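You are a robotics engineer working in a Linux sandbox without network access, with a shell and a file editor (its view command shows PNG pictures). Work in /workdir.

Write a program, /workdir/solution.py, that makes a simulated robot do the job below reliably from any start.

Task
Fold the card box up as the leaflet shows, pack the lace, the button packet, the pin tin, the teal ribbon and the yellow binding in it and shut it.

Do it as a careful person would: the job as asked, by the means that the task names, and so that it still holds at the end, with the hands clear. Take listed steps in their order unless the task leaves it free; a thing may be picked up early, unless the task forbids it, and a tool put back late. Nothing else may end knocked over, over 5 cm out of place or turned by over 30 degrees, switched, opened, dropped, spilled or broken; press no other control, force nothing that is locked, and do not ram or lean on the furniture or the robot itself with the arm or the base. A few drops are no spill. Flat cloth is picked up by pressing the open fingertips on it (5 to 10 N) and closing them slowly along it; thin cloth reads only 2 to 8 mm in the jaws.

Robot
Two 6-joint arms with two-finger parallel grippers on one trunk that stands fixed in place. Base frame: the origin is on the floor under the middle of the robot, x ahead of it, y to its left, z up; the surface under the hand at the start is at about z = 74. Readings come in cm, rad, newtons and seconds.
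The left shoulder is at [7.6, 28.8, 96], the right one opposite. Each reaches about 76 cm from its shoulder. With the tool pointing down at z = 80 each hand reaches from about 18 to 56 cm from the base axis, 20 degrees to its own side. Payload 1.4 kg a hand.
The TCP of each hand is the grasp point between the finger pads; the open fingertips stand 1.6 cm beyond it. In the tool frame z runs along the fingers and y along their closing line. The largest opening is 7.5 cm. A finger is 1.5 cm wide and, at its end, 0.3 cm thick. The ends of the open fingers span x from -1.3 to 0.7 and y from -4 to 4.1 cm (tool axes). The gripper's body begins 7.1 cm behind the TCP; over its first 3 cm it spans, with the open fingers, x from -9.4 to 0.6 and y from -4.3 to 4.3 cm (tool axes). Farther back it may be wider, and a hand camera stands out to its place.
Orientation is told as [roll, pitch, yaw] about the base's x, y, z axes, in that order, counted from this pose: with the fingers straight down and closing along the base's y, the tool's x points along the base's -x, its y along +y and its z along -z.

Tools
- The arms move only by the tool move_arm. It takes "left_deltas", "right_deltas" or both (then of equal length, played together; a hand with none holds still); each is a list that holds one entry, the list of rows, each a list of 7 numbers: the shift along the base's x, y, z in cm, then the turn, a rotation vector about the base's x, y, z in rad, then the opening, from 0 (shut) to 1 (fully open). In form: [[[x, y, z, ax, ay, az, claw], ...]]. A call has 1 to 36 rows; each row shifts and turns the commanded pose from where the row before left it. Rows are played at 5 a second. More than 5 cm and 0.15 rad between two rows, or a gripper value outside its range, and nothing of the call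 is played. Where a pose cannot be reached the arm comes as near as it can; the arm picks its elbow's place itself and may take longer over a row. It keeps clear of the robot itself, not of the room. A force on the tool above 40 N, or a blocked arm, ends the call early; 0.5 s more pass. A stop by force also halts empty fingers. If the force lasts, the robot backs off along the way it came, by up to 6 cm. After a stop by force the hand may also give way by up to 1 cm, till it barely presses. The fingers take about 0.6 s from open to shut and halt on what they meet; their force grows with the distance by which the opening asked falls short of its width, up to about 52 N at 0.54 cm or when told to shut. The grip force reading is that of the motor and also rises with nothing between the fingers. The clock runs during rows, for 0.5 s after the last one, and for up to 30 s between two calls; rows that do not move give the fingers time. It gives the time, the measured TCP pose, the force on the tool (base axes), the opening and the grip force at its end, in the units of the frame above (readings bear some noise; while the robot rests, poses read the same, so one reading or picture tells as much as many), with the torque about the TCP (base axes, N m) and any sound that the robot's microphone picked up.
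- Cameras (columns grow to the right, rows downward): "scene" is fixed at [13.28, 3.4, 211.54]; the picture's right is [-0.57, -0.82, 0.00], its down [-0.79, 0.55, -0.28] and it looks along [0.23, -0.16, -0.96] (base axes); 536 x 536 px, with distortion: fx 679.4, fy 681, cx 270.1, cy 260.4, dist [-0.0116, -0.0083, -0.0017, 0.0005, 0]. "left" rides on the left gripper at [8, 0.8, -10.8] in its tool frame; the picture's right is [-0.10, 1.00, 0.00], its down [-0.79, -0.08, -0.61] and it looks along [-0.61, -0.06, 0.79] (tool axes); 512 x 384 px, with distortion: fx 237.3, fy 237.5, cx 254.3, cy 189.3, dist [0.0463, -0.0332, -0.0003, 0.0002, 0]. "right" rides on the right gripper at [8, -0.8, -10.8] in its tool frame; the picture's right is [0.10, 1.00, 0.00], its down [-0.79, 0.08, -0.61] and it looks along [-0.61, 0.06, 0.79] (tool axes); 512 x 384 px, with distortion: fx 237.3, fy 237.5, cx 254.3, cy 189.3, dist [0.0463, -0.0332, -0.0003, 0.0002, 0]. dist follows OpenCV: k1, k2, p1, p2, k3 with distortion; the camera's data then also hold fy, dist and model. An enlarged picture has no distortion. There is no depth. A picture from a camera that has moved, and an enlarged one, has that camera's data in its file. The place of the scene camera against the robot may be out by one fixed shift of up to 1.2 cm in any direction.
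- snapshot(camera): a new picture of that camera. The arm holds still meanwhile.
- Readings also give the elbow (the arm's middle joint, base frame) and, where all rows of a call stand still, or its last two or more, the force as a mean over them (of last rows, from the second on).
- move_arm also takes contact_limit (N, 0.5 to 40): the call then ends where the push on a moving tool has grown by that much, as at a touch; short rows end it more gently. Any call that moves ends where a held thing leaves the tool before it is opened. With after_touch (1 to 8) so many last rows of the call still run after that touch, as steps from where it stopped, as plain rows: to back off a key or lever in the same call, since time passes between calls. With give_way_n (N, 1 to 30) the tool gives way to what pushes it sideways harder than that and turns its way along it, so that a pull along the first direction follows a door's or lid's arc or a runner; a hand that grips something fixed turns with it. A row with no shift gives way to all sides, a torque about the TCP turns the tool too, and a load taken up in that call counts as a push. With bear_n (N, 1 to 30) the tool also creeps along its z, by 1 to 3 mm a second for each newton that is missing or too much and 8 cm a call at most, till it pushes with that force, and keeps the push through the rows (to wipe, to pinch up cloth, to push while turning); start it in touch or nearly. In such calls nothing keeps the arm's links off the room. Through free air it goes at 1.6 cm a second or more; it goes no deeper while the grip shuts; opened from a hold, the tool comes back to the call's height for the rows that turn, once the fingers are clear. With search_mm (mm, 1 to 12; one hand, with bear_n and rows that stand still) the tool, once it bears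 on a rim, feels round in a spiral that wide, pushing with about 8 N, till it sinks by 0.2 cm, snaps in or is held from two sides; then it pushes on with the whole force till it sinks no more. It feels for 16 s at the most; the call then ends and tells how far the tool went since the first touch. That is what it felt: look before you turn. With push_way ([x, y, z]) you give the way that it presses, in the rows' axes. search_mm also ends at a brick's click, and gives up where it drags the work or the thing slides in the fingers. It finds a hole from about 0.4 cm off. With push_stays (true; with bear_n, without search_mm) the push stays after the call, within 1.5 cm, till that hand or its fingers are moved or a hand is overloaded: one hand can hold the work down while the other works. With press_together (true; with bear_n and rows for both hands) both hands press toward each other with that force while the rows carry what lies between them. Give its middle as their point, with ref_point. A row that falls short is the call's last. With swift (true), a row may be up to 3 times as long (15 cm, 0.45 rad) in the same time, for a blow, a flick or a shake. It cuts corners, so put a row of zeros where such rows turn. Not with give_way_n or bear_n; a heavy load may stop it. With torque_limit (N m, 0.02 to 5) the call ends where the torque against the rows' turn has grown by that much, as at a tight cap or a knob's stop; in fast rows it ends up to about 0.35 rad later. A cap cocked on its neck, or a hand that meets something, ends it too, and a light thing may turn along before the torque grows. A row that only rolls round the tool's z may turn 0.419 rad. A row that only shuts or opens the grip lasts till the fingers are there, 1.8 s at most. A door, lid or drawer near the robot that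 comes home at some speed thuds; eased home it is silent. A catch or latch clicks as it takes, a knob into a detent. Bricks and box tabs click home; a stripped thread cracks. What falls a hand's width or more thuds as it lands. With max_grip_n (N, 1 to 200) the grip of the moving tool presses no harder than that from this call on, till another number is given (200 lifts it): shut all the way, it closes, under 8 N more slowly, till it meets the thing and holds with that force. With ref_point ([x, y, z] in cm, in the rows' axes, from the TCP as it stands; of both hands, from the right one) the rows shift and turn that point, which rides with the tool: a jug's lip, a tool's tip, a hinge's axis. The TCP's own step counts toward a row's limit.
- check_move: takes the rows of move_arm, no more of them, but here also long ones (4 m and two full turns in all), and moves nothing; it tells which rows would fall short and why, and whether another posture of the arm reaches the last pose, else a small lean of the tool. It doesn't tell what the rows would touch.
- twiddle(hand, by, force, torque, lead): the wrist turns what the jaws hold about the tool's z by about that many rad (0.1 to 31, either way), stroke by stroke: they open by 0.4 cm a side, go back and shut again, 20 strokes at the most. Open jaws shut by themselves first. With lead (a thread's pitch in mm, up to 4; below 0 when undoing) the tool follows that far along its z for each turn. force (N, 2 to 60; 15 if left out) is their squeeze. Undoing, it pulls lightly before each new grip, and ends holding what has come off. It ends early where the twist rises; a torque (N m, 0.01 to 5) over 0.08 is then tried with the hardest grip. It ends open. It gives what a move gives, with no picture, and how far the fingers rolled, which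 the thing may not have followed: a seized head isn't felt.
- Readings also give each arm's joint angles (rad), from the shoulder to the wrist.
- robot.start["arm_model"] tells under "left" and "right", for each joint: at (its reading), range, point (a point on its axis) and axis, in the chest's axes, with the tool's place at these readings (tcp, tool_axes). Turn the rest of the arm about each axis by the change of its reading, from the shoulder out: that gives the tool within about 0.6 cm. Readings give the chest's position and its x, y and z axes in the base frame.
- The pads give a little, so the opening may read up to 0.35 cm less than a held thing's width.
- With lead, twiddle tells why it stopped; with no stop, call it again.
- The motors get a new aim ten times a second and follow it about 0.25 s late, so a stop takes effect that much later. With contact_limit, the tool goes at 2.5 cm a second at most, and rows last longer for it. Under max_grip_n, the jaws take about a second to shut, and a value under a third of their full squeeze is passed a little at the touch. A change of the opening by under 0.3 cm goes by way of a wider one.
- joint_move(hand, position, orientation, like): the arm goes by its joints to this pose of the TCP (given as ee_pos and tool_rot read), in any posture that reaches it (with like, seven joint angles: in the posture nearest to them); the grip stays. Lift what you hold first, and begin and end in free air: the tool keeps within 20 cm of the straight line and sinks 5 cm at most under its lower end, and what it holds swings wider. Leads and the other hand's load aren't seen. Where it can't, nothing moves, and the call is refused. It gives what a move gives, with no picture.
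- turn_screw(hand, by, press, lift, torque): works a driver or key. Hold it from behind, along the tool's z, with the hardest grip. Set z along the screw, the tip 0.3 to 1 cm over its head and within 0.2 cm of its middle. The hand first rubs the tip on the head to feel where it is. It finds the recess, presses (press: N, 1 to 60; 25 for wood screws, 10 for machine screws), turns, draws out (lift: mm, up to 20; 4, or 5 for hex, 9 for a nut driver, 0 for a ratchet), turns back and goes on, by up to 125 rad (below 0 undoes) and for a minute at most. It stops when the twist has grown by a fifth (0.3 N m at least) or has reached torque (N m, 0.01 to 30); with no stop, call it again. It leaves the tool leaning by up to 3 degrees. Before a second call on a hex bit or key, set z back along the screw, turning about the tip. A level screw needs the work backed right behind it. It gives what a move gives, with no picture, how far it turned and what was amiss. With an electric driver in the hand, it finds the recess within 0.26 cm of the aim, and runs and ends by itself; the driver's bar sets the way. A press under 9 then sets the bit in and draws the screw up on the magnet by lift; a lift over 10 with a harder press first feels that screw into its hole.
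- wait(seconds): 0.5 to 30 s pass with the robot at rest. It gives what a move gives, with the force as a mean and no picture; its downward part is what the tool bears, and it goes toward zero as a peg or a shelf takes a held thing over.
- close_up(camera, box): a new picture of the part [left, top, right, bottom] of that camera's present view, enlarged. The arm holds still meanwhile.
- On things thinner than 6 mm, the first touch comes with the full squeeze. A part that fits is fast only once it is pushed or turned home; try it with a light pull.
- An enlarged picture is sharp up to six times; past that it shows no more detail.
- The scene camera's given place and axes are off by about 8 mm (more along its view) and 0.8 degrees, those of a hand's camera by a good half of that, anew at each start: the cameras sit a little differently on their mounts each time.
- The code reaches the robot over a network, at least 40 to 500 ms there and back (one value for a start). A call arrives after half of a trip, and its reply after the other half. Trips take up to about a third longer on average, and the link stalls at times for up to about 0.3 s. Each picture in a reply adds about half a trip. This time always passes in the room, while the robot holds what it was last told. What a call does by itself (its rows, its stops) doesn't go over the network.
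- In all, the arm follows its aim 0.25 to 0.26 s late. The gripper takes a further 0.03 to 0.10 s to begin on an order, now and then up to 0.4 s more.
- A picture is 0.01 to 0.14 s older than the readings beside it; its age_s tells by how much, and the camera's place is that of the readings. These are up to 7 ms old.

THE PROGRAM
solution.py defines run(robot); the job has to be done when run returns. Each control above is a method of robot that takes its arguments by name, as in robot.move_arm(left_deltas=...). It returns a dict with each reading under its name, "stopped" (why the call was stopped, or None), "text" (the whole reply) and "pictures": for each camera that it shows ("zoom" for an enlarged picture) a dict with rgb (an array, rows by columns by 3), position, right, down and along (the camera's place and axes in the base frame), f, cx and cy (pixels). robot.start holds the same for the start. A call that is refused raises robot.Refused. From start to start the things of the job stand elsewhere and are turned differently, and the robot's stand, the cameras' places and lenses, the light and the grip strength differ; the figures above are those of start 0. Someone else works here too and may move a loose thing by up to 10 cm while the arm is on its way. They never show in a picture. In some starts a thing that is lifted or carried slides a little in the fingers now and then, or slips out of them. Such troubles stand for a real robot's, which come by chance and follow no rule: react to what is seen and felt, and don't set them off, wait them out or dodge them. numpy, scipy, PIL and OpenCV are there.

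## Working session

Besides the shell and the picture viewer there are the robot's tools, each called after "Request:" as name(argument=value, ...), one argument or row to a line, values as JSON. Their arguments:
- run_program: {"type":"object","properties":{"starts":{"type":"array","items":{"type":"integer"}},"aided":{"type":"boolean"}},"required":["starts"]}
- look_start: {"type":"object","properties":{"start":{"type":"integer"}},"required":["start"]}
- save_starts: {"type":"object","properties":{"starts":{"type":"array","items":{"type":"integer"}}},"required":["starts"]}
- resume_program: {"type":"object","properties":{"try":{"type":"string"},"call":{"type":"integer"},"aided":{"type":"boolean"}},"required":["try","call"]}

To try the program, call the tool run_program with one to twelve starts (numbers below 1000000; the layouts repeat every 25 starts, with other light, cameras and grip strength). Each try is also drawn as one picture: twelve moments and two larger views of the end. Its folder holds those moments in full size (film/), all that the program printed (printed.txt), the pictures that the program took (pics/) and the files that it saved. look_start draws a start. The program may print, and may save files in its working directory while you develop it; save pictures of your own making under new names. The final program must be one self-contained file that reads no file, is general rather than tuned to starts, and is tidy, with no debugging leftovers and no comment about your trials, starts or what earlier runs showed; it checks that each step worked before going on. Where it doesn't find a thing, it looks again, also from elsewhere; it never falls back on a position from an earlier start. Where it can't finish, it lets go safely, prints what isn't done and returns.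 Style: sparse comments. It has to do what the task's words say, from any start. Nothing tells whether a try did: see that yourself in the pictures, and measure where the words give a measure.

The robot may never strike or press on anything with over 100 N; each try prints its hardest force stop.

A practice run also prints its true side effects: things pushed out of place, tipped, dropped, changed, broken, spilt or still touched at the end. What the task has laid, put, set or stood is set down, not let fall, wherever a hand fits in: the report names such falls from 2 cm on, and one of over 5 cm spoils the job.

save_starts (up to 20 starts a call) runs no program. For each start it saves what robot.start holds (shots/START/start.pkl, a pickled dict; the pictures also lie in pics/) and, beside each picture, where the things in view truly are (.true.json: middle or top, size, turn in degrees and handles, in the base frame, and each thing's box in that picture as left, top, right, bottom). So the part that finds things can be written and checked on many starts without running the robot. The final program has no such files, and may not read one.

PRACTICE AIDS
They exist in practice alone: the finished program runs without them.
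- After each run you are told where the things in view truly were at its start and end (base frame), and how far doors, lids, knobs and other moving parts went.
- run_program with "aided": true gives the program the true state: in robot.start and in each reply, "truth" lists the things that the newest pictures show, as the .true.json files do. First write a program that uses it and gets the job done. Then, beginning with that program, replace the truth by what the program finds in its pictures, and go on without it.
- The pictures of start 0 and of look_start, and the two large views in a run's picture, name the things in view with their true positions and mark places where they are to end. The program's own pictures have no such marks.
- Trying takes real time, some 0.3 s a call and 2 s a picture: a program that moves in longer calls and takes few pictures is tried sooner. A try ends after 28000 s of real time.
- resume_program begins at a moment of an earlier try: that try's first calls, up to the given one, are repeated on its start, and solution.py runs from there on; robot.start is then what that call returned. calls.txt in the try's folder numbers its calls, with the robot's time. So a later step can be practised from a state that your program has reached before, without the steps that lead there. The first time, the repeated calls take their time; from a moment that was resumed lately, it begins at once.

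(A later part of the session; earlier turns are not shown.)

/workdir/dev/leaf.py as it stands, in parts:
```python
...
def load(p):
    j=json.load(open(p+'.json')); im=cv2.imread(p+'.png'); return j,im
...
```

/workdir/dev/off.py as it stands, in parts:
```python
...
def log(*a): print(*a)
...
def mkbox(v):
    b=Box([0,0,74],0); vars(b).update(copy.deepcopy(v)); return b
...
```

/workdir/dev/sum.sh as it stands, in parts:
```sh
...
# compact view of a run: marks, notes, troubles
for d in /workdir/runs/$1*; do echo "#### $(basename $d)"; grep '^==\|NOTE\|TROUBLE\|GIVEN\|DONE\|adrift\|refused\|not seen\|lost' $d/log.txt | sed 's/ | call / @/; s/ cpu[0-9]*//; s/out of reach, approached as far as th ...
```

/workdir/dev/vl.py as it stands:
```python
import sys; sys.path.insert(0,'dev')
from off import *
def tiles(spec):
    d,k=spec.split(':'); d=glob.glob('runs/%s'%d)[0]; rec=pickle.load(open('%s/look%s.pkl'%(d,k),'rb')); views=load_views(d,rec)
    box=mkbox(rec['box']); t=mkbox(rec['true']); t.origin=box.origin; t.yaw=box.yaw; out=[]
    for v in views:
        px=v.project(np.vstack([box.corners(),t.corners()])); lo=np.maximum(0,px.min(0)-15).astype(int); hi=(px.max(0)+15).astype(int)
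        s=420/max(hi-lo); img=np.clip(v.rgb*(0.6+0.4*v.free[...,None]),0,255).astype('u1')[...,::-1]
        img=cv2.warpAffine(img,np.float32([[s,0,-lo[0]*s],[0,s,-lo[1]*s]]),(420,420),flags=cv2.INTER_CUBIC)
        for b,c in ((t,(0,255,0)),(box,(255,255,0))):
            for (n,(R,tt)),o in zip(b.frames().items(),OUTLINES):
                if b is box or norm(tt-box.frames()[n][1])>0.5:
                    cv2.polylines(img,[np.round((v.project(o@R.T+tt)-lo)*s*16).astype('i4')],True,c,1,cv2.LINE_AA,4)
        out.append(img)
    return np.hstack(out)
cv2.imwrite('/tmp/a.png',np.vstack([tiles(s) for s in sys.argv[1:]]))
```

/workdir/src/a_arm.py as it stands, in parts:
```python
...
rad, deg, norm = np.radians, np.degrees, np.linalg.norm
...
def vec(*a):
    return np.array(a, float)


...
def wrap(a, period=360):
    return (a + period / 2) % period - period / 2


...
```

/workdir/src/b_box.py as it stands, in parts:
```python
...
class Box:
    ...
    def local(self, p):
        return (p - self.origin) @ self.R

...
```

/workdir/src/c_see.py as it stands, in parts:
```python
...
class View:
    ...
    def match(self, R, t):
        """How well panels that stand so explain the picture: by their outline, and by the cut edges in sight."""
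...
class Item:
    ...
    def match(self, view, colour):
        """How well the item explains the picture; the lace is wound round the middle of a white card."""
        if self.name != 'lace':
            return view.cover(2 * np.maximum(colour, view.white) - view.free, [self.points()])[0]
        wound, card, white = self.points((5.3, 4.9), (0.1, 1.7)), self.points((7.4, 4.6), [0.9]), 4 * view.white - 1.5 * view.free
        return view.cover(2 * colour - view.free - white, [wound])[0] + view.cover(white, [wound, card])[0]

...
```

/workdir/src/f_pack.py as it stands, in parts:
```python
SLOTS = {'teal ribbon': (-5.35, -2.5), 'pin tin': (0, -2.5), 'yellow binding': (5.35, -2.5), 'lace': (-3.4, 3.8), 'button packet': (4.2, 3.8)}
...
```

```bash
cd /workdir && for s in 1 12 2 7; do echo "### $s"; awk '/== stand_wall far/{f=1} f{print} /== lock_front/{if(f)exit}' runs/088_start$s/log.txt | cut -c1-130 | sed 's/ lag[0-9.]* / /' | tail -n +2 | head -16; done
```

```text
### 1
pair right  hold [0.36 5.43 1.9 ] [ 0.01 -0.47 -0.88] room 4.1 merit 4.7
pin l tip [-1.29  5.18 -0.11] F [ -0.1   0.1 -20.9] w0.01 9.7 (40.2 -7.6 -2) F45? I3
  . r tip [-5.9  -6.44  8.66] F [0.26 2.25 1.11] w6.00 1.4 (40.2 -7.6 -2) F92 I24
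  . r tip [-5.89 -5.5   7.99] F [ 0.38  1.94 -2.48] w6.00 0.8 (40.2 -7.6 -2) F92 I40
  . r tip [-5.85 -4.56  6.51] F [ 0.49  0.02 -3.94] w6.01 0.9 (40.2 -7.6 -2) F92 I67
  . r tip [-5.87 -4.34  5.15] F [ 0.69 -0.64 -5.89] w6.02 1.6 (40.2 -7.6 -2) F91 I90
  . r tip [-5.92 -4.71  3.61] F [ 0.81 -0.39 -7.84] w6.02 1.8 (40.2 -7.6 -2) F91 I120
  . r tip [-5.58 -4.18  1.38] F [ 0.59 -3.13 -0.41] w5.34 1.6 (40.2 -7.6 -2) F87 I135
  . r tip [-5.62 -4.35  1.13] F [ 0.75 -4.12 -0.46] w4.49 2.2 (40.2 -7.7 -2) F87 I138
  . r tip [-5.7  -4.86  0.62] F [ 0.27 -5.44  1.3 ] w4.64 2.8 (40.3 -7.8 -1) F87 I142
squeeze r tip [-5.82 -7.52  0.53] F [-0.47  0.29  3.91] w0.88 0.7 (40.3 -7.9 -1) F90 I180
push 6 r tip [ 5.77 -7.71  5.66] F [-0.82  0.23 -7.05] w0.89 2.0 (41.0 -8.1 2 tilt(1, 74.3)) F90 I180
push 12 r tip [ 5.75 -7.7   5.53] F [ -0.63   0.2  -12.47] w0.89 3.3 (41.0 -8.1 2 tilt(1, 74.3)) F90 I180
push 18 r tip [ 5.59 -7.6   5.46] F [ -0.17  -0.06 -18.25] w0.89 4.6 (41.1 -8.1 2 tilt(1, 74.3)) F90 I180
   look12 mis 0.00 off [-0.56  0.3 ] 0.4 nF+11 fF+14 F-5
== lock_front front | call 443 t786 cpu54 (41.2 -8.0 2) nW85 fW85? nF85 fF83 nB89? fB91? F52 I105 fw1?
### 12
pair right  hold [0.37 5.42 1.9 ] [-0.   -0.47 -0.88] room 3.3 merit 4.1
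pin l tip [ 0.1   4.84 -0.08] F [ -0.55   0.67 -22.45] w0.01 9.7 (38.4 -7.1 -1) F44? I3
  . r tip [-5.29 -7.34  8.74] F [0.36 2.76 0.49] w6.00 1.6 (38.4 -7.1 -1) F91 I21
  . r tip [-5.25 -6.5   8.04] F [ 0.49  2.96 -3.6 ] w5.99 1.2 (38.4 -7.1 -1) F92 I36
  . r tip [-5.2  -5.37  6.53] F [ 0.69  0.88 -5.06] w6.00 0.9 (38.4 -7.1 -1) F92 I66
  . r tip [-5.22 -5.16  5.19] F [ 0.97  0.43 -7.47] w6.01 1.5 (38.4 -7.1 -1) F91 I91
  . r tip [-5.25 -5.39  3.36] F [ 1.04 -0.21 -7.39] w6.01 1.5 (38.4 -7.1 -1) F91 I128
  . r tip [-5.05 -5.39  1.65] F [ 1.04 -1.25 -3.14] w5.71 1.1 (38.4 -7.1 -1) F88 I142
  . r tip [-4.89 -5.19  0.9 ] F [ 0.98 -3.03 -0.54] w4.65 1.5 (38.5 -7.2 -1) F87 I140
  . r tip [-5.11 -5.55  0.52] F [ 0.72 -4.59  1.25] w4.18 2.2 (38.6 -7.3 0) F88 I145
squeeze r tip [-5.25 -8.19  0.48] F [-0.21 -0.19  4.72] w0.88 0.7 (38.5 -7.3 0) F91 I179
push 6 r tip [ 6.05 -8.63  5.81] F [ 0.05  0.44 -8.18] w0.89 1.8 (39.2 -7.6 3 tilt(1, 74.3)) F90 I179
push 12 r tip [ 6.04 -8.66  5.66] F [  0.2    0.49 -13.52] w0.89 3.0 (39.2 -7.6 3 tilt(1, 74.3)) F90 I180
push 18 r tip [ 6.   -8.64  5.58] F [  0.61   0.43 -19.3 ] w0.89 4.3 (39.2 -7.6 3 tilt(1, 74.3)) F90 I180
   look13 mis 0.00 off [ 0.11 -0.7 ] -0.6 nF+16 fF+19
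== lock_front front | call 506 t899 cpu63 (39.3 -7.5 3) nW85 fW86? nF85 fF84 nB79? fB89? F52 I103 fw1
### 2
pair right  hold [0.4 5.4 1.9] [-0.   -0.47 -0.88] room 4.0 merit 4.7
pin l tip [-0.78  6.2  -0.22] F [  0.03  -0.33 -21.07] w0.01 9.7 (39.1 -8.8 1) F45? I3
  . r tip [-4.73 -5.92  8.9 ] F [-0.21  2.63 -0.22] w5.94 1.1 (39.1 -8.8 1) F91 I24
  . r tip [-4.74 -5.13  8.33] F [-0.4   2.87 -5.22] w5.94 1.0 (39.1 -8.8 1) F91 I37
  . r tip [-4.71 -3.97  6.45] F [-0.52  0.2  -4.97] w5.96 1.2 (39.1 -8.8 1) F91 I69
  . r tip [-4.69 -3.91  4.82] F [-0.71 -0.75 -5.08] w5.98 1.7 (39.1 -8.8 1) F89 I95
  . r tip [-4.78 -4.13  3.55] F [-0.82 -0.74 -7.3 ] w5.98 2.0 (39.1 -8.8 1) F88 I117
  . r tip [-4.94 -4.11  2.1 ] F [-0.61 -1.45 -5.32] w5.17 1.8 (39.1 -8.8 1) F88 I135
  . r tip [-5.25 -4.6   1.24] F [-0.25 -2.21 -4.25] w4.59 1.7 (39.1 -8.8 1) F88 I146
  . r tip [-5.26 -5.42  0.68] F [-0.29 -2.82 -2.9 ] w4.70 1.9 (39.1 -8.8 1) F89 I157
squeeze r tip [-5.21 -7.12  0.96] F [ 0.36 -0.06  1.11] w0.84 0.3 (39.1 -8.9 1) F90 I180
NOTE ['heard: click, click']
push 6 r tip [ 6.4  -6.99  5.51] F [-0.57  0.13 -7.86] w0.92 2.0 (39.7 -9.2 4) F90 I180
   look13 mis 0.00 off [0.07 0.78] 0.8 
== lock_front front | call 489 t1046 cpu55 (39.7 -9.2 4) nW89 fW90? nF90 fF90 nB87? fB92? F90 I179
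### 7
pair right  hold [0.39 5.4  1.9 ] [-0.   -0.47 -0.88] room 3.9 merit 4.5
pin l tip [ 0.77  5.85 -0.04] F [ -0.66   0.25 -21.93] w0.00 9.9 (37.5 -8.6 -1) F47 I3
  . r tip [-4.02 -5.97  9.09] F [-0.05  3.15 -1.42] w5.90 1.2 (37.5 -8.6 -1) F91 I22
  . r tip [-4.08 -5.1   8.23] F [-0.29  3.03 -5.31] w5.94 1.0 (37.5 -8.6 -1) F91 I38
  . r tip [-4.04 -3.97  6.53] F [-0.33  0.59 -5.99] w5.97 1.1 (37.5 -8.6 -1) F91 I67
  . r tip [-4.02 -3.8   4.75] F [-0.37 -0.83 -5.29] w5.95 1.5 (37.5 -8.6 -1) F89 I95
  . r tip [-4.03 -4.12  3.41] F [-0.52 -0.78 -6.91] w5.97 1.7 (37.5 -8.6 -1) F88 I118
  . r tip [-4.07 -4.23  2.26] F [-0.45 -0.86 -6.61] w5.38 1.6 (37.5 -8.6 -1) F88 I134
  . r tip [-4.07 -4.37  1.2 ] F [-0.23 -2.24 -4.31] w4.63 1.7 (37.5 -8.6 -1) F88 I144
  . r tip [-4.19 -5.28  0.65] F [-0.32 -2.85 -2.97] w4.39 1.9 (37.5 -8.6 -1) F89 I157
squeeze r tip [-4.21 -7.11  0.86] F [ 0.19 -0.2   1.99] w0.85 0.3 (37.6 -8.6 -1) F90 I180
NOTE ['heard: click, click']
push 6 r tip [ 7.44 -6.96  5.54] F [-0.01  0.07 -8.05] w0.92 1.6 (37.9 -8.8 1) F90 I180
   look13 mis 0.00 off [0.88 0.8 ] 1.1 
== lock_front front | call 504 t973 cpu54 (37.8 -8.7 1) nW89 fW89 nF90 fF90 nB84? fB91? F90 I179 nw1 fw1?
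```

```bash
cd /workdir && for s in 3 13 6 0; do echo "#### $s"; awk '/== lock_front/,0' runs/088_start$s/log.txt | grep -E "^==|look|NOTE|TROUBLE|GIVEN|not seen|lost" | sed -E 's/\| call ([0-9]+) t[0-9]+ cpu[0-9]+/@\1/; s/ +/ /g; s/ fw[01]\??//; s/out of reach, approached as far as the arm can//; s/nW[89][0-9]\?? fW[89][0-9]\?? nF9[0-9]\?? fF9[0-9]\??//; s/F90 I179//; s/off \[[^]]*\] [-0-9.]*//; s/the commanded pose.*//' | cut -c1-130 | awk '/ look/{l=$0;next}{print $0" |"l; l=""}'; done
```

```text
#### 3
== lock_front front @469 (40.1 -8.4 1)  nB90 fB91?  nw1 |
== move box @483 (38.9 -9.1 11)  nB90 fB91?  nw1 | look14 mis 0.00  
== raise_back back @514 (39.0 -9.2 11)  nB90? fB90?  B37? L5 nw1 fl-1 | look15 mis 0.01  L-6
== fold_wing near wing @533 (38.9 -9.1 11)  nB90? fB90?  B37? L2 nw86 fl-6 | look16 mis 0.00  fl+6
== fold_wing far wing @552 (38.9 -9.1 11)  nB90? fB90?  B37? L3 nw86 fw84 fl-6 | look17 mis 0.00  L-5 fl+6
== fold_flap flap @571 (38.9 -9.1 11)  nB90? fB90?  B30? L5 nw86 fw84 fl54 | look18 mis 0.03  L+22 fl-47
== raise_back back @586 (38.9 -9.1 11)  nB90? fB90?  B90? L6 nw86 fw84 fl55 | look19 mis 0.01  fl-47
== fold_flap flap @605 (39.1 -9.4 11)  nB90? fB90?  B90? L5 nw86 fw84 fl57 | look20 mis 0.05  L+32 fl-71
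TROUBLE the hands cannot both reach the box |
== raise_back back @610 (39.1 -9.4 11)  nB90? fB90?  B90? L5 nw86 fw84 fl57 | look21 mis 0.05  L+34 fl-71
TROUBLE the hands cannot both reach the box |
== raise_back back @615 (39.1 -9.4 11)  nB90? fB90?  B90? L5 nw86 fw84 fl57 | look22 mis 0.05  L+33 fl-71
TROUBLE the hands cannot both reach the box |
== raise_back back @620 (39.1 -9.4 11)  nB90? fB90?  B90? L5 nw86 fw84 fl57 | look23 mis 0.05  L+33 fl-71
GIVEN UP raise_back back does not succeed |
#### 13
== lock_front front @451 (40.3 -7.2 -3)  nB90 fB89?  |
== move box @465 (39.7 -9.0 12)  nB90? fB89?  | look13 mis 0.06  
== raise_back back @496 (39.8 -9.0 12)  nB90? fB89?  B90? L4 | look14 mis 0.06  
== fold_wing near wing @515 (39.8 -9.0 12)  nB90? fB89?  B36? L1 nw85 fl-6 | look15 mis 0.04  fl+6
== fold_wing far wing @534 (39.8 -9.0 12)  nB90? fB89?  B35? L-2 nw85 fw83 fl-6 | look16 mis 0.00  fl+6
== fold_flap flap @553 (39.8 -8.9 12)  nB90? fB89?  B34? nw85 fw83 fl54 | look17 mis 0.01  L-13 fl+68
== pack teal ribbon @586 (39.8 -8.9 12)  nB90? fB89?  B34? nw85 fw83 fl54 | look18 mis 0.01  L-13 fl+68
== pack pin tin @618 (39.8 -8.9 12)  nB90? fB89?  B34? nw85 fw83 fl54 | look19 mis 0.01  L-15 fl+68
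== pack yellow binding @651 (40.2 -8.8 12)  nB90? fB89?  B33? nw85 fw83 fl54 | look20 mis 0.01  fl+68
== pack lace @679 (39.3 -7.6 10)  nB83? fB89?  B31? nw85 fw83 fl54 | look21 mis 0.01  L+20 fl+68
== raise_back back @693 (39.5 -7.4 10)  nB83? fB89?  B90? nw85 fw83 fl54 | look22 mis 0.01  fl+68
== pack lace @728 (39.8 -8.2 11)  nB91 fB89?  B33? nw85 fw83? fl54 | look24 mis 0.06  nB+8 fl+68
== pack yellow binding @741 (42.0 -8.4 14)  nB90? fB89?  B32? nw85 fw83 fl54 | look25 mis 0.05  L+17 fl+68
== raise_back back @757 (42.0 -8.4 14)  nB90? fB89?  B39? nw85 fw83 fl54 | look26 mis 0.01  fl+68
== pack yellow binding @772 (43.6 -8.6 17)  nB90? fB89?  B35? nw85 fw83 fl54 | look27 mis 0.02  L+17 fl+68
== move box @787 (40.1 -9.8 11)  nB90? fB89?  B35? nw85 fw83 fl54 | look28 mis 0.03  L+8 fl+68
== pack lace @818 (32.0 -12.4 14)  nB90? fB89?  B5? nw85? fw83 fl53 | look29 mis 0.03  
== move box @832 (39.5 -9.3 11)  nB90? fB89?  B6? nw85 fw83 fl53 | look30 mis 0.00  
TROUBLE the hands cannot both reach the box |
== raise_back back @853 (39.7 -9.1 12)  nB90? fB84?  nw85 fw83? fl53 | look31 mis 0.00  
GIVEN UP raise_back back does not succeed |
#### 6
== lock_front front @402 (38.4 -7.5 2)  nB91 fB92?  |
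== move box @416 (38.9 -9.3 10)  nB91? fB92?  | look12 mis 0.00  
== raise_back back @447 (38.8 -9.4 10)  nB90? fB91?  B37? L6 | look13 mis 0.01  
== fold_wing near wing @466 (38.7 -9.3 10)  nB90? fB91?  B36? L4 nw85 fl-4 | look14 mis 0.00  L-5
== fold_wing far wing @485 (38.6 -9.3 10)  nB90? fB91?  B35? L-2 nw85 fw85? fl-6 | look15 mis 0.00  fl+6
== fold_flap flap @504 (38.6 -9.3 10)  nB90? fB91?  B35? nw85 fw85 fl56 | look16 mis 0.01  
== pack teal ribbon @536 (38.4 -9.3 9)  nB90? fB91?  B34? nw85 fw85 fl56 | look17 mis 0.04  L+7
== pack pin tin @568 (38.4 -9.3 9)  nB90? fB91?  B34? nw85 fw85? fl56 | look18 mis 0.00  
== pack yellow binding @596 (38.4 -9.3 9)  nB90? fB91?  B34? nw85 fw85? fl56 | look19 mis 0.00  
== pack lace @624 (38.3 -9.0 8)  nB83? fB91?  B33? nw85 fw85? fl56 | look20 mis 0.00  
== pack button packet @647 (38.3 -9.0 8)  nB83? fB91?  B33? nw85 fw85? fl56 | look21 mis 0.00  
== pack button packet @675 (38.3 -9.0 8)  nB83? fB91?  B33? nw85 fw85? fl56 | look22 mis 0.00  
== pack button packet @702 (38.3 -9.0 8)  nB83? fB89?  B33? nw85 fw85? fl56 | look23 mis 0.00  
== shut lid @731 (38.7 -7.8 8)  nB89 fB89?  B86? L80 nw87 fw87? fl91 | look24 mis 0.02  nB+35 fl+7
GIVEN UP the teal ribbon is not found |
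#### 0
== lock_front front @532 (38.7 -7.5 2)  nB80? fB87?  |
== move box @546 (38.8 -8.8 11)  nB80? fB87?  | look16 mis 0.00  
== fold_ear near back ear @562 (38.8 -8.8 11)  nB92? fB87?  | look17 mis 0.01  
TROUBLE the hands cannot both reach the box |
== fold_ear far back ear @567 (38.8 -8.8 11)  nB92? fB87?  | look18 mis 0.00  
== raise_back back @598 (38.9 -8.8 11)  nB91? fB87?  B90? L2 | look19 mis 0.00  
== fold_wing near wing @617 (38.8 -8.6 11)  nB91? fB87?  B34? nw85 fl-6 | look20 mis 0.00  L-5 fl+6
== fold_wing far wing @636 (38.6 -8.4 12)  nB91? fB87?  B34? L-2 nw85 fw84 fl-6 | look21 mis 0.00  L-6 fl+6
== fold_flap flap @655 (38.6 -8.4 12)  nB91? fB87?  B32? nw85 fw84 fl53 | look22 mis 0.00  
== pack teal ribbon @688 (38.6 -8.4 12)  nB91? fB87?  B32 nw85 fw84 fl53 | look23 mis 0.00  
== pack pin tin @716 (38.6 -8.4 12)  nB91? fB87?  B32 nw85 fw84 fl53 | look24 mis 0.00  
== pack yellow binding @743 (38.8 -8.3 12)  nB91? fB87?  B32 nw85 fw84 fl53 | look25 mis 0.00  
== pack lace @772 (37.5 -6.8 9)  nB88? fB87?  B30 nw85 fw84 fl53 | look26 mis 0.00  
== pack button packet @799 (37.7 -5.5 14)  nB88? fB82?  B29 nw85 fw84 fl53 | look27 mis 0.00  
== move box @814 (38.7 -8.5 12)  nB88? fB82?  B29 nw85 fw84 fl53 | look28 mis 0.00  
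== shut lid @844 (38.6 -9.4 13)  nB90? fB87?  B46 L26 nw84 fw84 fl74 | look29 mis 0.00  nw+7 fw+5 fl-6
== pack yellow binding @857 (40.1 -9.2 13)  nB90? fB87?  B42 L24 nw84 fw84 fl74 | look30 mis 0.03  nw+7 fw+5 fl-6
== pack yellow binding @886 (41.5 -9.3 16)  nB90 fB87?  B41? L23 nw84 fw84 fl74 | look31 mis 0.02  nw+7 fw+5 fl-6
== move box @901 (39.0 -8.8 11)  nB90? fB87?  B41 L23 nw84 fw84 fl74 | look32 mis 0.01  nw+7 fw+5 fl-6
== pack yellow binding @916 (41.0 -8.3 9)  nB90? fB87?  B40 L23 nw84 fw84 fl74 | look33 mis 0.07  nw+7 fw+5 fl-6
 lost or stopped False 0.0 |
== pack yellow binding @940 (40.4 -4.9 -12)  nB90 fB87?  B39 L23 nw84 fw84 fl74 | look34 mis 0.02  nw+7 fw+5 fl-6
== move box @955 (38.7 -8.6 11)  nB90? fB87?  B39 L23 nw84 fw84 fl74 | look35 mis 0.00  nw+7 fw+5 fl-6
== pack yellow binding @968 (39.1 -8.8 13)  nB90? fB87?  B39 L23 nw84 fw84 fl74 | look36 mis 0.02  nw+7 fw+5 fl-6
== pack yellow binding @984 (39.1 -8.8 13)  nB90? fB87? F89 I179 B39 L23 nw84 fw84 fl74 | look37 mis 0.02  nw+7 fw+5 fl-6
GIVEN UP pack yellow binding does not succeed |
```

```bash
cd /workdir && cat > dev/slots.py <<'E'
import sys; sys.path.insert(0,'dev')
from off import *
for d in [d for p in sys.argv[1:] for d in sorted(glob.glob('runs/%s*'%p))]:
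    out=[]
    for l in open(d+'/log.txt'):
        if m:=re.match(r'== pack (.*) \| call (\d+)',l):
            S=pickle.load(open('%s/state%s.pkl'%(d,m[2]),'rb'))
            if not S['true']: continue
            b=mkbox(S['true']); t=S['things'][m[1]]; p=b.local(vec(*t['centre']))
            if norm(p)<12: out.append('%s %+.1f %+.1f%s%s'%(m[1][:4],*(p[:2]-SLOTS[m[1]]),' z%.1f'%p[2] if p[2]>1.35 else '',' y%.0f'%wrap(t['yaw']-b.yaw,180) if m[1][0] in 'lb' else ''))
    if out: print(d[5:],' | '.join(out))
E
python3 dev/slots.py 084 087 088; python3 dev/vl.py 088_start3:18 088_start13:17 088_start0:28
```

```text
084_start17 teal +0.4 +0.2 | pin  +0.1 +0.1 | yell -0.1 -0.1 | lace -0.1 +0.2 y0 | butt -0.1 +0.3 y-90
087_start14 teal -0.1 -0.7 | pin  -0.4 -0.3 | yell -0.1 -0.4 | lace -0.2 +0.3 y1 | butt +0.4 +1.0 y-1
087_start19 teal -0.5 -0.4 | pin  -0.5 -0.5 | yell -0.7 -0.1 | lace -0.1 +0.1 y-1 | butt +0.0 +0.2 y0
088_start0 teal +0.0 +0.1 | pin  +0.8 +0.3 | yell +0.4 +0.2 z2.1 | lace +0.8 -0.3 y3 | butt +0.6 +1.2 y-4 | yell +1.0 +0.0 | yell +0.6 +0.8 z2.1 | yell +0.6 +0.7 z2.1 | yell +0.8 -1.9 z2.3 | yell +0.8 -1.9 z2.3 | yell +0.9 -1.9 z2.3
088_start13 teal +0.2 +0.0 | pin  +0.4 -0.1 | yell +0.6 -0.1 | lace -0.5 +0.4 y1 | lace -0.5 +1.2 y0 | yell +1.2 -0.1 | yell +1.1 -0.1 | lace +8.5 +1.3 y-2
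088_start2 teal -0.1 +0.3 | pin  -0.0 +0.2 | yell -0.3 +0.1 | lace -0.1 +0.3 y1 | butt -0.1 +0.7 y1
088_start4 teal -0.3 +0.2 | pin  -0.5 +0.2 | yell -0.7 +0.1 | lace -0.3 +0.0 y-4 | butt -0.1 +0.3 y-1
088_start6 teal -0.4 +0.5 | pin  -0.1 +0.3 | yell -0.5 +0.2 | lace -0.1 +0.3 y1 | butt -0.4 +0.3 y0
088_start7 teal -0.3 -0.2 | pin  -0.0 -0.2 | yell -0.1 -0.4 | lace +0.3 -0.1 y0 | butt -0.1 +0.3 y-1
```

View /tmp/a.png

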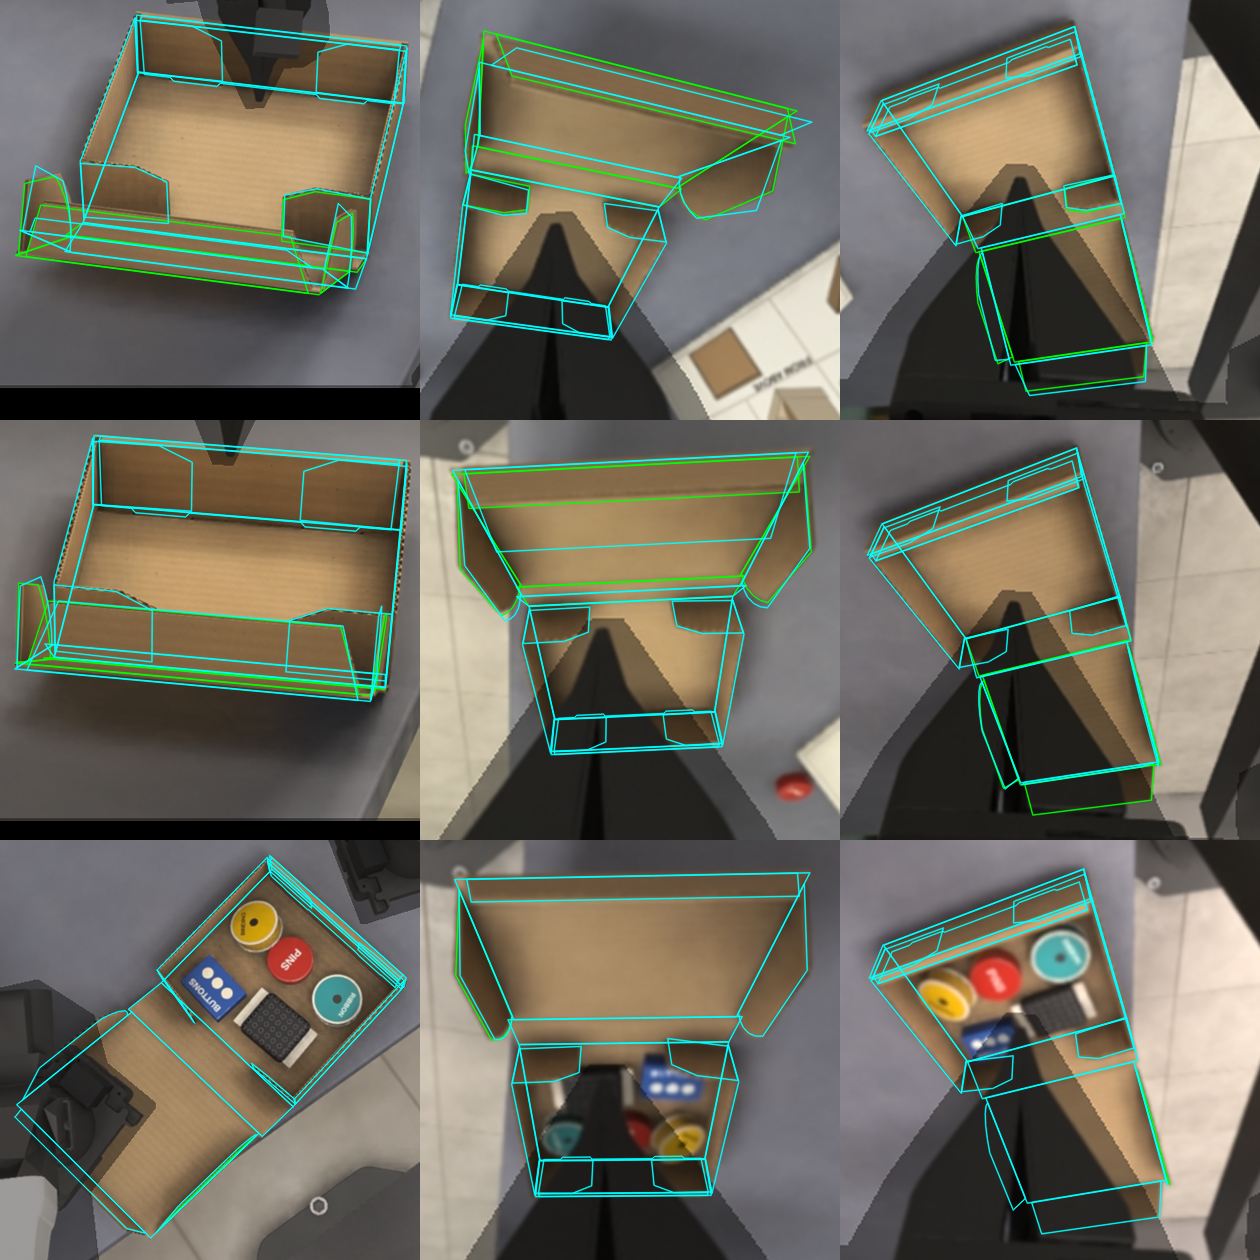

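```bash
cd /workdir && python3 - <<'E'
import json,glob
for f in glob.glob('shots/14/pics/*scene.true.json')[:1]:
    T=json.load(open(f)); T=T if isinstance(T,list) else T.get('things',T)
    for t in T:
        if t['name'] in('card box inside','card box','lace','pin tin'): print(t)
E
for s in 6 0 7; do echo "## $s"; awk '/^shut/{f=1} f{print} /== shut/{exit}' runs/088_start$s/log.txt | cut -c1-140 | sed -E 's/ lag[0-9.]* / /; s/nB[0-9?]* fB[0-9?]* //' | tail -n +2; done
```

```text
{'name': 'card box', 'centre': [40.1, -4.6, 74.1], 'size': [18.3, 16.3, 0.3], 'yaw': 10.0, 'tilt': 0, 'foot_top_z': [74.0, 74.3], 'box': [200, 269, 288, 362]}
{'name': 'lace', 'centre': [35.9, 34.5, 74.9], 'size': [7.4, 5.0, 1.8], 'yaw': 166.0, 'tilt': 0, 'foot_top_z': [74.0, 75.8]}
{'name': 'card box inside', 'top': [40.1, -4.4, 74.3], 'size': [15.6, 12.6], 'yaw': 10.0}
{'name': 'pin tin', 'centre': [60.5, -25.9, 74.9], 'size': [4.8, 4.8, 1.8], 'yaw': -12.0, 'tilt': 0, 'foot_top_z': [74.0, 75.8], 'box': [347, 216, 371, 240]}
## 6
pushed l tip [0.06 3.06 8.39] F [ 0.2  -1.52 -3.95] w7.16 1.7 (38.3 -9.2 8) B90 L56 nw85? fw85? fl56?
  . r tip [-0.91 -7.06 11.  ] F [0.67 0.12 0.43] w5.71 0.6 (38.3 -9.1 8) B90 L60 nw87 fw87? fl64
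  . r tip [-1.02 -6.57 10.17] F [ 1.03  1.04 -0.03] w4.50 1.1 (38.3 -8.6 8) B88 L64 nw87 fw87? fl78
  . r tip [-1.06 -5.37  9.81] F [ 0.73  2.46 -1.3 ] w4.01 1.1 (38.3 -8.6 8) B86 L64 nw87 fw87? fl102
  . r tip [-1.03 -4.73  9.82] F [ 1.67  2.91 -2.41] w3.25 1.2 (38.3 -8.7 8) B86 L64 nw87 fw87? fl113
  . r tip [-0.97 -5.08  8.51] F [ 1.84  2.18 -1.9 ] w3.24 1.1 (38.5 -8.7 9) B84 L70 nw87? fw87? fl113
  . r tip [-0.7  -5.36  7.26] F [ 1.58  1.08 -1.38] w3.41 0.9 (38.6 -8.7 9) B86 L73 nw87? fw87? fl115
  . r tip [-0.69 -5.71  6.12] F [ 1.54  0.39 -0.92] w3.40 1.0 (38.6 -8.7 9) B86 L77 nw87? fw87? fl113
  . r tip [-0.74 -5.99  5.58] F [ 1.56  0.82 -0.6 ] w3.33 1.1 (38.7 -8.7 9) B87 L80 nw87? fw87? fl109
off r tip [-1.26 -7.37  9.44] F [ 1.03 -0.93  1.33] w3.34 1.0 (38.4 -8.3 8) B86 L80 nw87? fw87? fl91
flush r tip [-1.41 -6.98  5.16] F [ 1.18  2.57 -2.16] w0.01 1.6 (38.7 -7.8 9) B86 L80 nw87? fw87? fl92
flush r tip [-1.41 -6.98  5.16] F [ 1.18  2.57 -2.16] w0.01 1.6 (38.7 -7.8 9) B86 L80 nw87? fw87? fl92
flush r tip [-1.41 -6.98  5.16] F [ 1.18  2.57 -2.16] w0.01 1.6 (38.7 -7.8 9) B86 L80 nw87? fw87? fl92
   look24 mis 0.02 off [0.17 0.2 ] 0.9 nB+35 fl+7
== shut lid | call 731 t1608 cpu70 (38.7 -7.8 8) nW89 fW89? nF90 fF90? F90 I179 B86? L80 nw87 fw87? fl91
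## 0
pushed l tip [0.11 3.79 9.02] F [ -0.18 -10.65  -9.46] w7.26 2.2 (38.8 -8.9 12) B90 L41 nw85 fw84 fl53?
  . r tip [-0.01 -8.52 11.79] F [-0.53  2.18 -2.2 ] w5.26 1.5 (38.7 -9.1 12) B79 L50 nw84 fw84? fl115
  . r tip [ 0.05 -6.3  10.08] F [-1.53  1.96  0.43] w4.45 1.5 (38.7 -9.1 12) B79 L49 nw84 fw84? fl129
  . r tip [ 0.   -4.98  9.72] F [-1.41  1.36  1.06] w3.93 1.2 (38.7 -9.1 12) B84 L41 nw84? fw84 fl130
  . r tip [ 0.04 -4.5   9.65] F [-1.38  0.8   1.06] w3.34 1.1 (38.7 -9.1 12) B85 L40 nw84? fw84 fl119
  . r tip [-0.26 -4.87  8.52] F [-1.12 -0.11  0.98] w3.34 0.7 (38.7 -9.1 12) B85 L40 nw84 fw84? fl103
  . r tip [-0.25 -5.28  7.21] F [-1.07 -0.86  1.2 ] w3.31 0.5 (38.6 -9.2 12) B86 L39 nw84 fw84? fl74
  . r tip [-0.08 -5.82  6.06] F [-1.37 -1.24  1.75] w3.40 0.5 (38.6 -9.2 12) B86 L39 nw84 fw84? fl74
  . r tip [-0.11 -5.87  5.41] F [-1.6  -1.34  3.24] w3.40 0.6 (38.6 -9.3 12) B86 L39 nw84 fw84? fl74
off r tip [-0.43 -6.88  9.18] F [-1.69 -1.76  3.13] w3.40 0.5 (38.6 -9.3 12) B86 L38 nw84 fw84? fl74
flush r tip [ 1.18 -4.89  5.49] F [-0.7   0.8  -0.86] w0.00 0.9 (38.7 -9.3 12) B76 L51 nw84? fw84? fl123
flush r tip [ 1.06 -4.98  4.9 ] F [-0.93  0.83  0.18] w0.00 0.8 (38.7 -9.3 12) B77 L50 nw84? fw84? fl122
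flush r tip [ 1.06 -4.98  4.9 ] F [-0.93  0.83  0.18] w0.00 0.8 (38.7 -9.3 12) B77 L50 nw84? fw84? fl122
   look29 mis 0.00 off [ 0.32 -0.35] -0.3 nw+7 fw+5 fl-6
== shut lid | call 844 t1451 cpu91 (38.6 -9.4 13) nW90 fW89? nF90 fF90? F90 I179 B46 L26 nw84 fw84 fl74
## 7
pushed l tip [1.16 3.48 8.6 ] F [-0.35 -3.49 -5.08] w7.19 1.8 (38.2 -9.1 10) B90 L54 nw85? fw84? fl52?
  . r tip [ 0.37 -6.9  11.21] F [-0.23  0.49 -0.23] w5.15 0.3 (38.1 -9.1 10) B90 L60 nw87 fw86? fl61
  . r tip [ 0.37 -6.23 10.14] F [-0.21  1.63 -0.15] w4.48 0.8 (38.0 -8.8 9) B88 L64 nw87 fw86? fl76
  . r tip [ 0.3  -5.17  9.75] F [ 0.08  3.14 -1.26] w3.79 1.3 (38.0 -8.8 9) B87 L64 nw87 fw86? fl99
  . r tip [ 0.25 -4.53  9.69] F [ 1.08  3.86 -2.45] w3.28 1.2 (38.1 -8.8 9) B86 L65 nw87 fw86? fl110
  . r tip [ 0.31 -4.85  8.31] F [ 1.2   3.19 -1.57] w3.28 1.0 (38.1 -8.8 9) B85 L71 nw87? fw86? fl112
  . r tip [ 0.39 -5.15  7.24] F [ 1.28  2.69 -1.72] w3.28 0.7 (38.2 -8.8 10) B85 L74 nw87? fw86? fl111
  . r tip [ 0.37 -5.37  6.26] F [ 1.11  1.83 -1.53] w3.48 0.4 (38.3 -8.7 10) B86 L78 nw87? fw86? fl110
  . r tip [ 0.4  -5.73  5.52] F [ 0.69  1.76 -0.25] w3.35 0.7 (38.3 -8.7 11) B86 L82 nw87? fw86? fl106
off r tip [-0.37 -6.85  9.36] F [-0.24 -0.75  1.65] w3.32 0.4 (38.3 -8.6 10) B86 L81 nw87? fw86? fl91
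flush r tip [ 0.89 -4.54  5.49] F [ 0.63  0.32 -2.44] w0.10 0.4 (38.3 -8.6 10) B87 L91 nw87? fw86? fl89
flush r tip [ 0.91 -4.57  5.09] F [ 0.59  0.37 -2.35] w0.11 0.4 (38.3 -8.6 10) B87 L92 nw87? fw86? fl87
flush r tip [ 0.91 -4.57  5.09] F [ 0.59  0.37 -2.35] w0.11 0.4 (38.3 -8.6 10) B87 L92 nw87? fw86? fl87
   look26 mis 0.00 off [0.75 0.65] 1.3 nw+6 fl+24
== shut lid | call 823 t1538 cpu74 (38.3 -8.6 10) nW89 fW89? nF90 fF90? F90 I179 B87? L92 nw88 fw88? fl87
```

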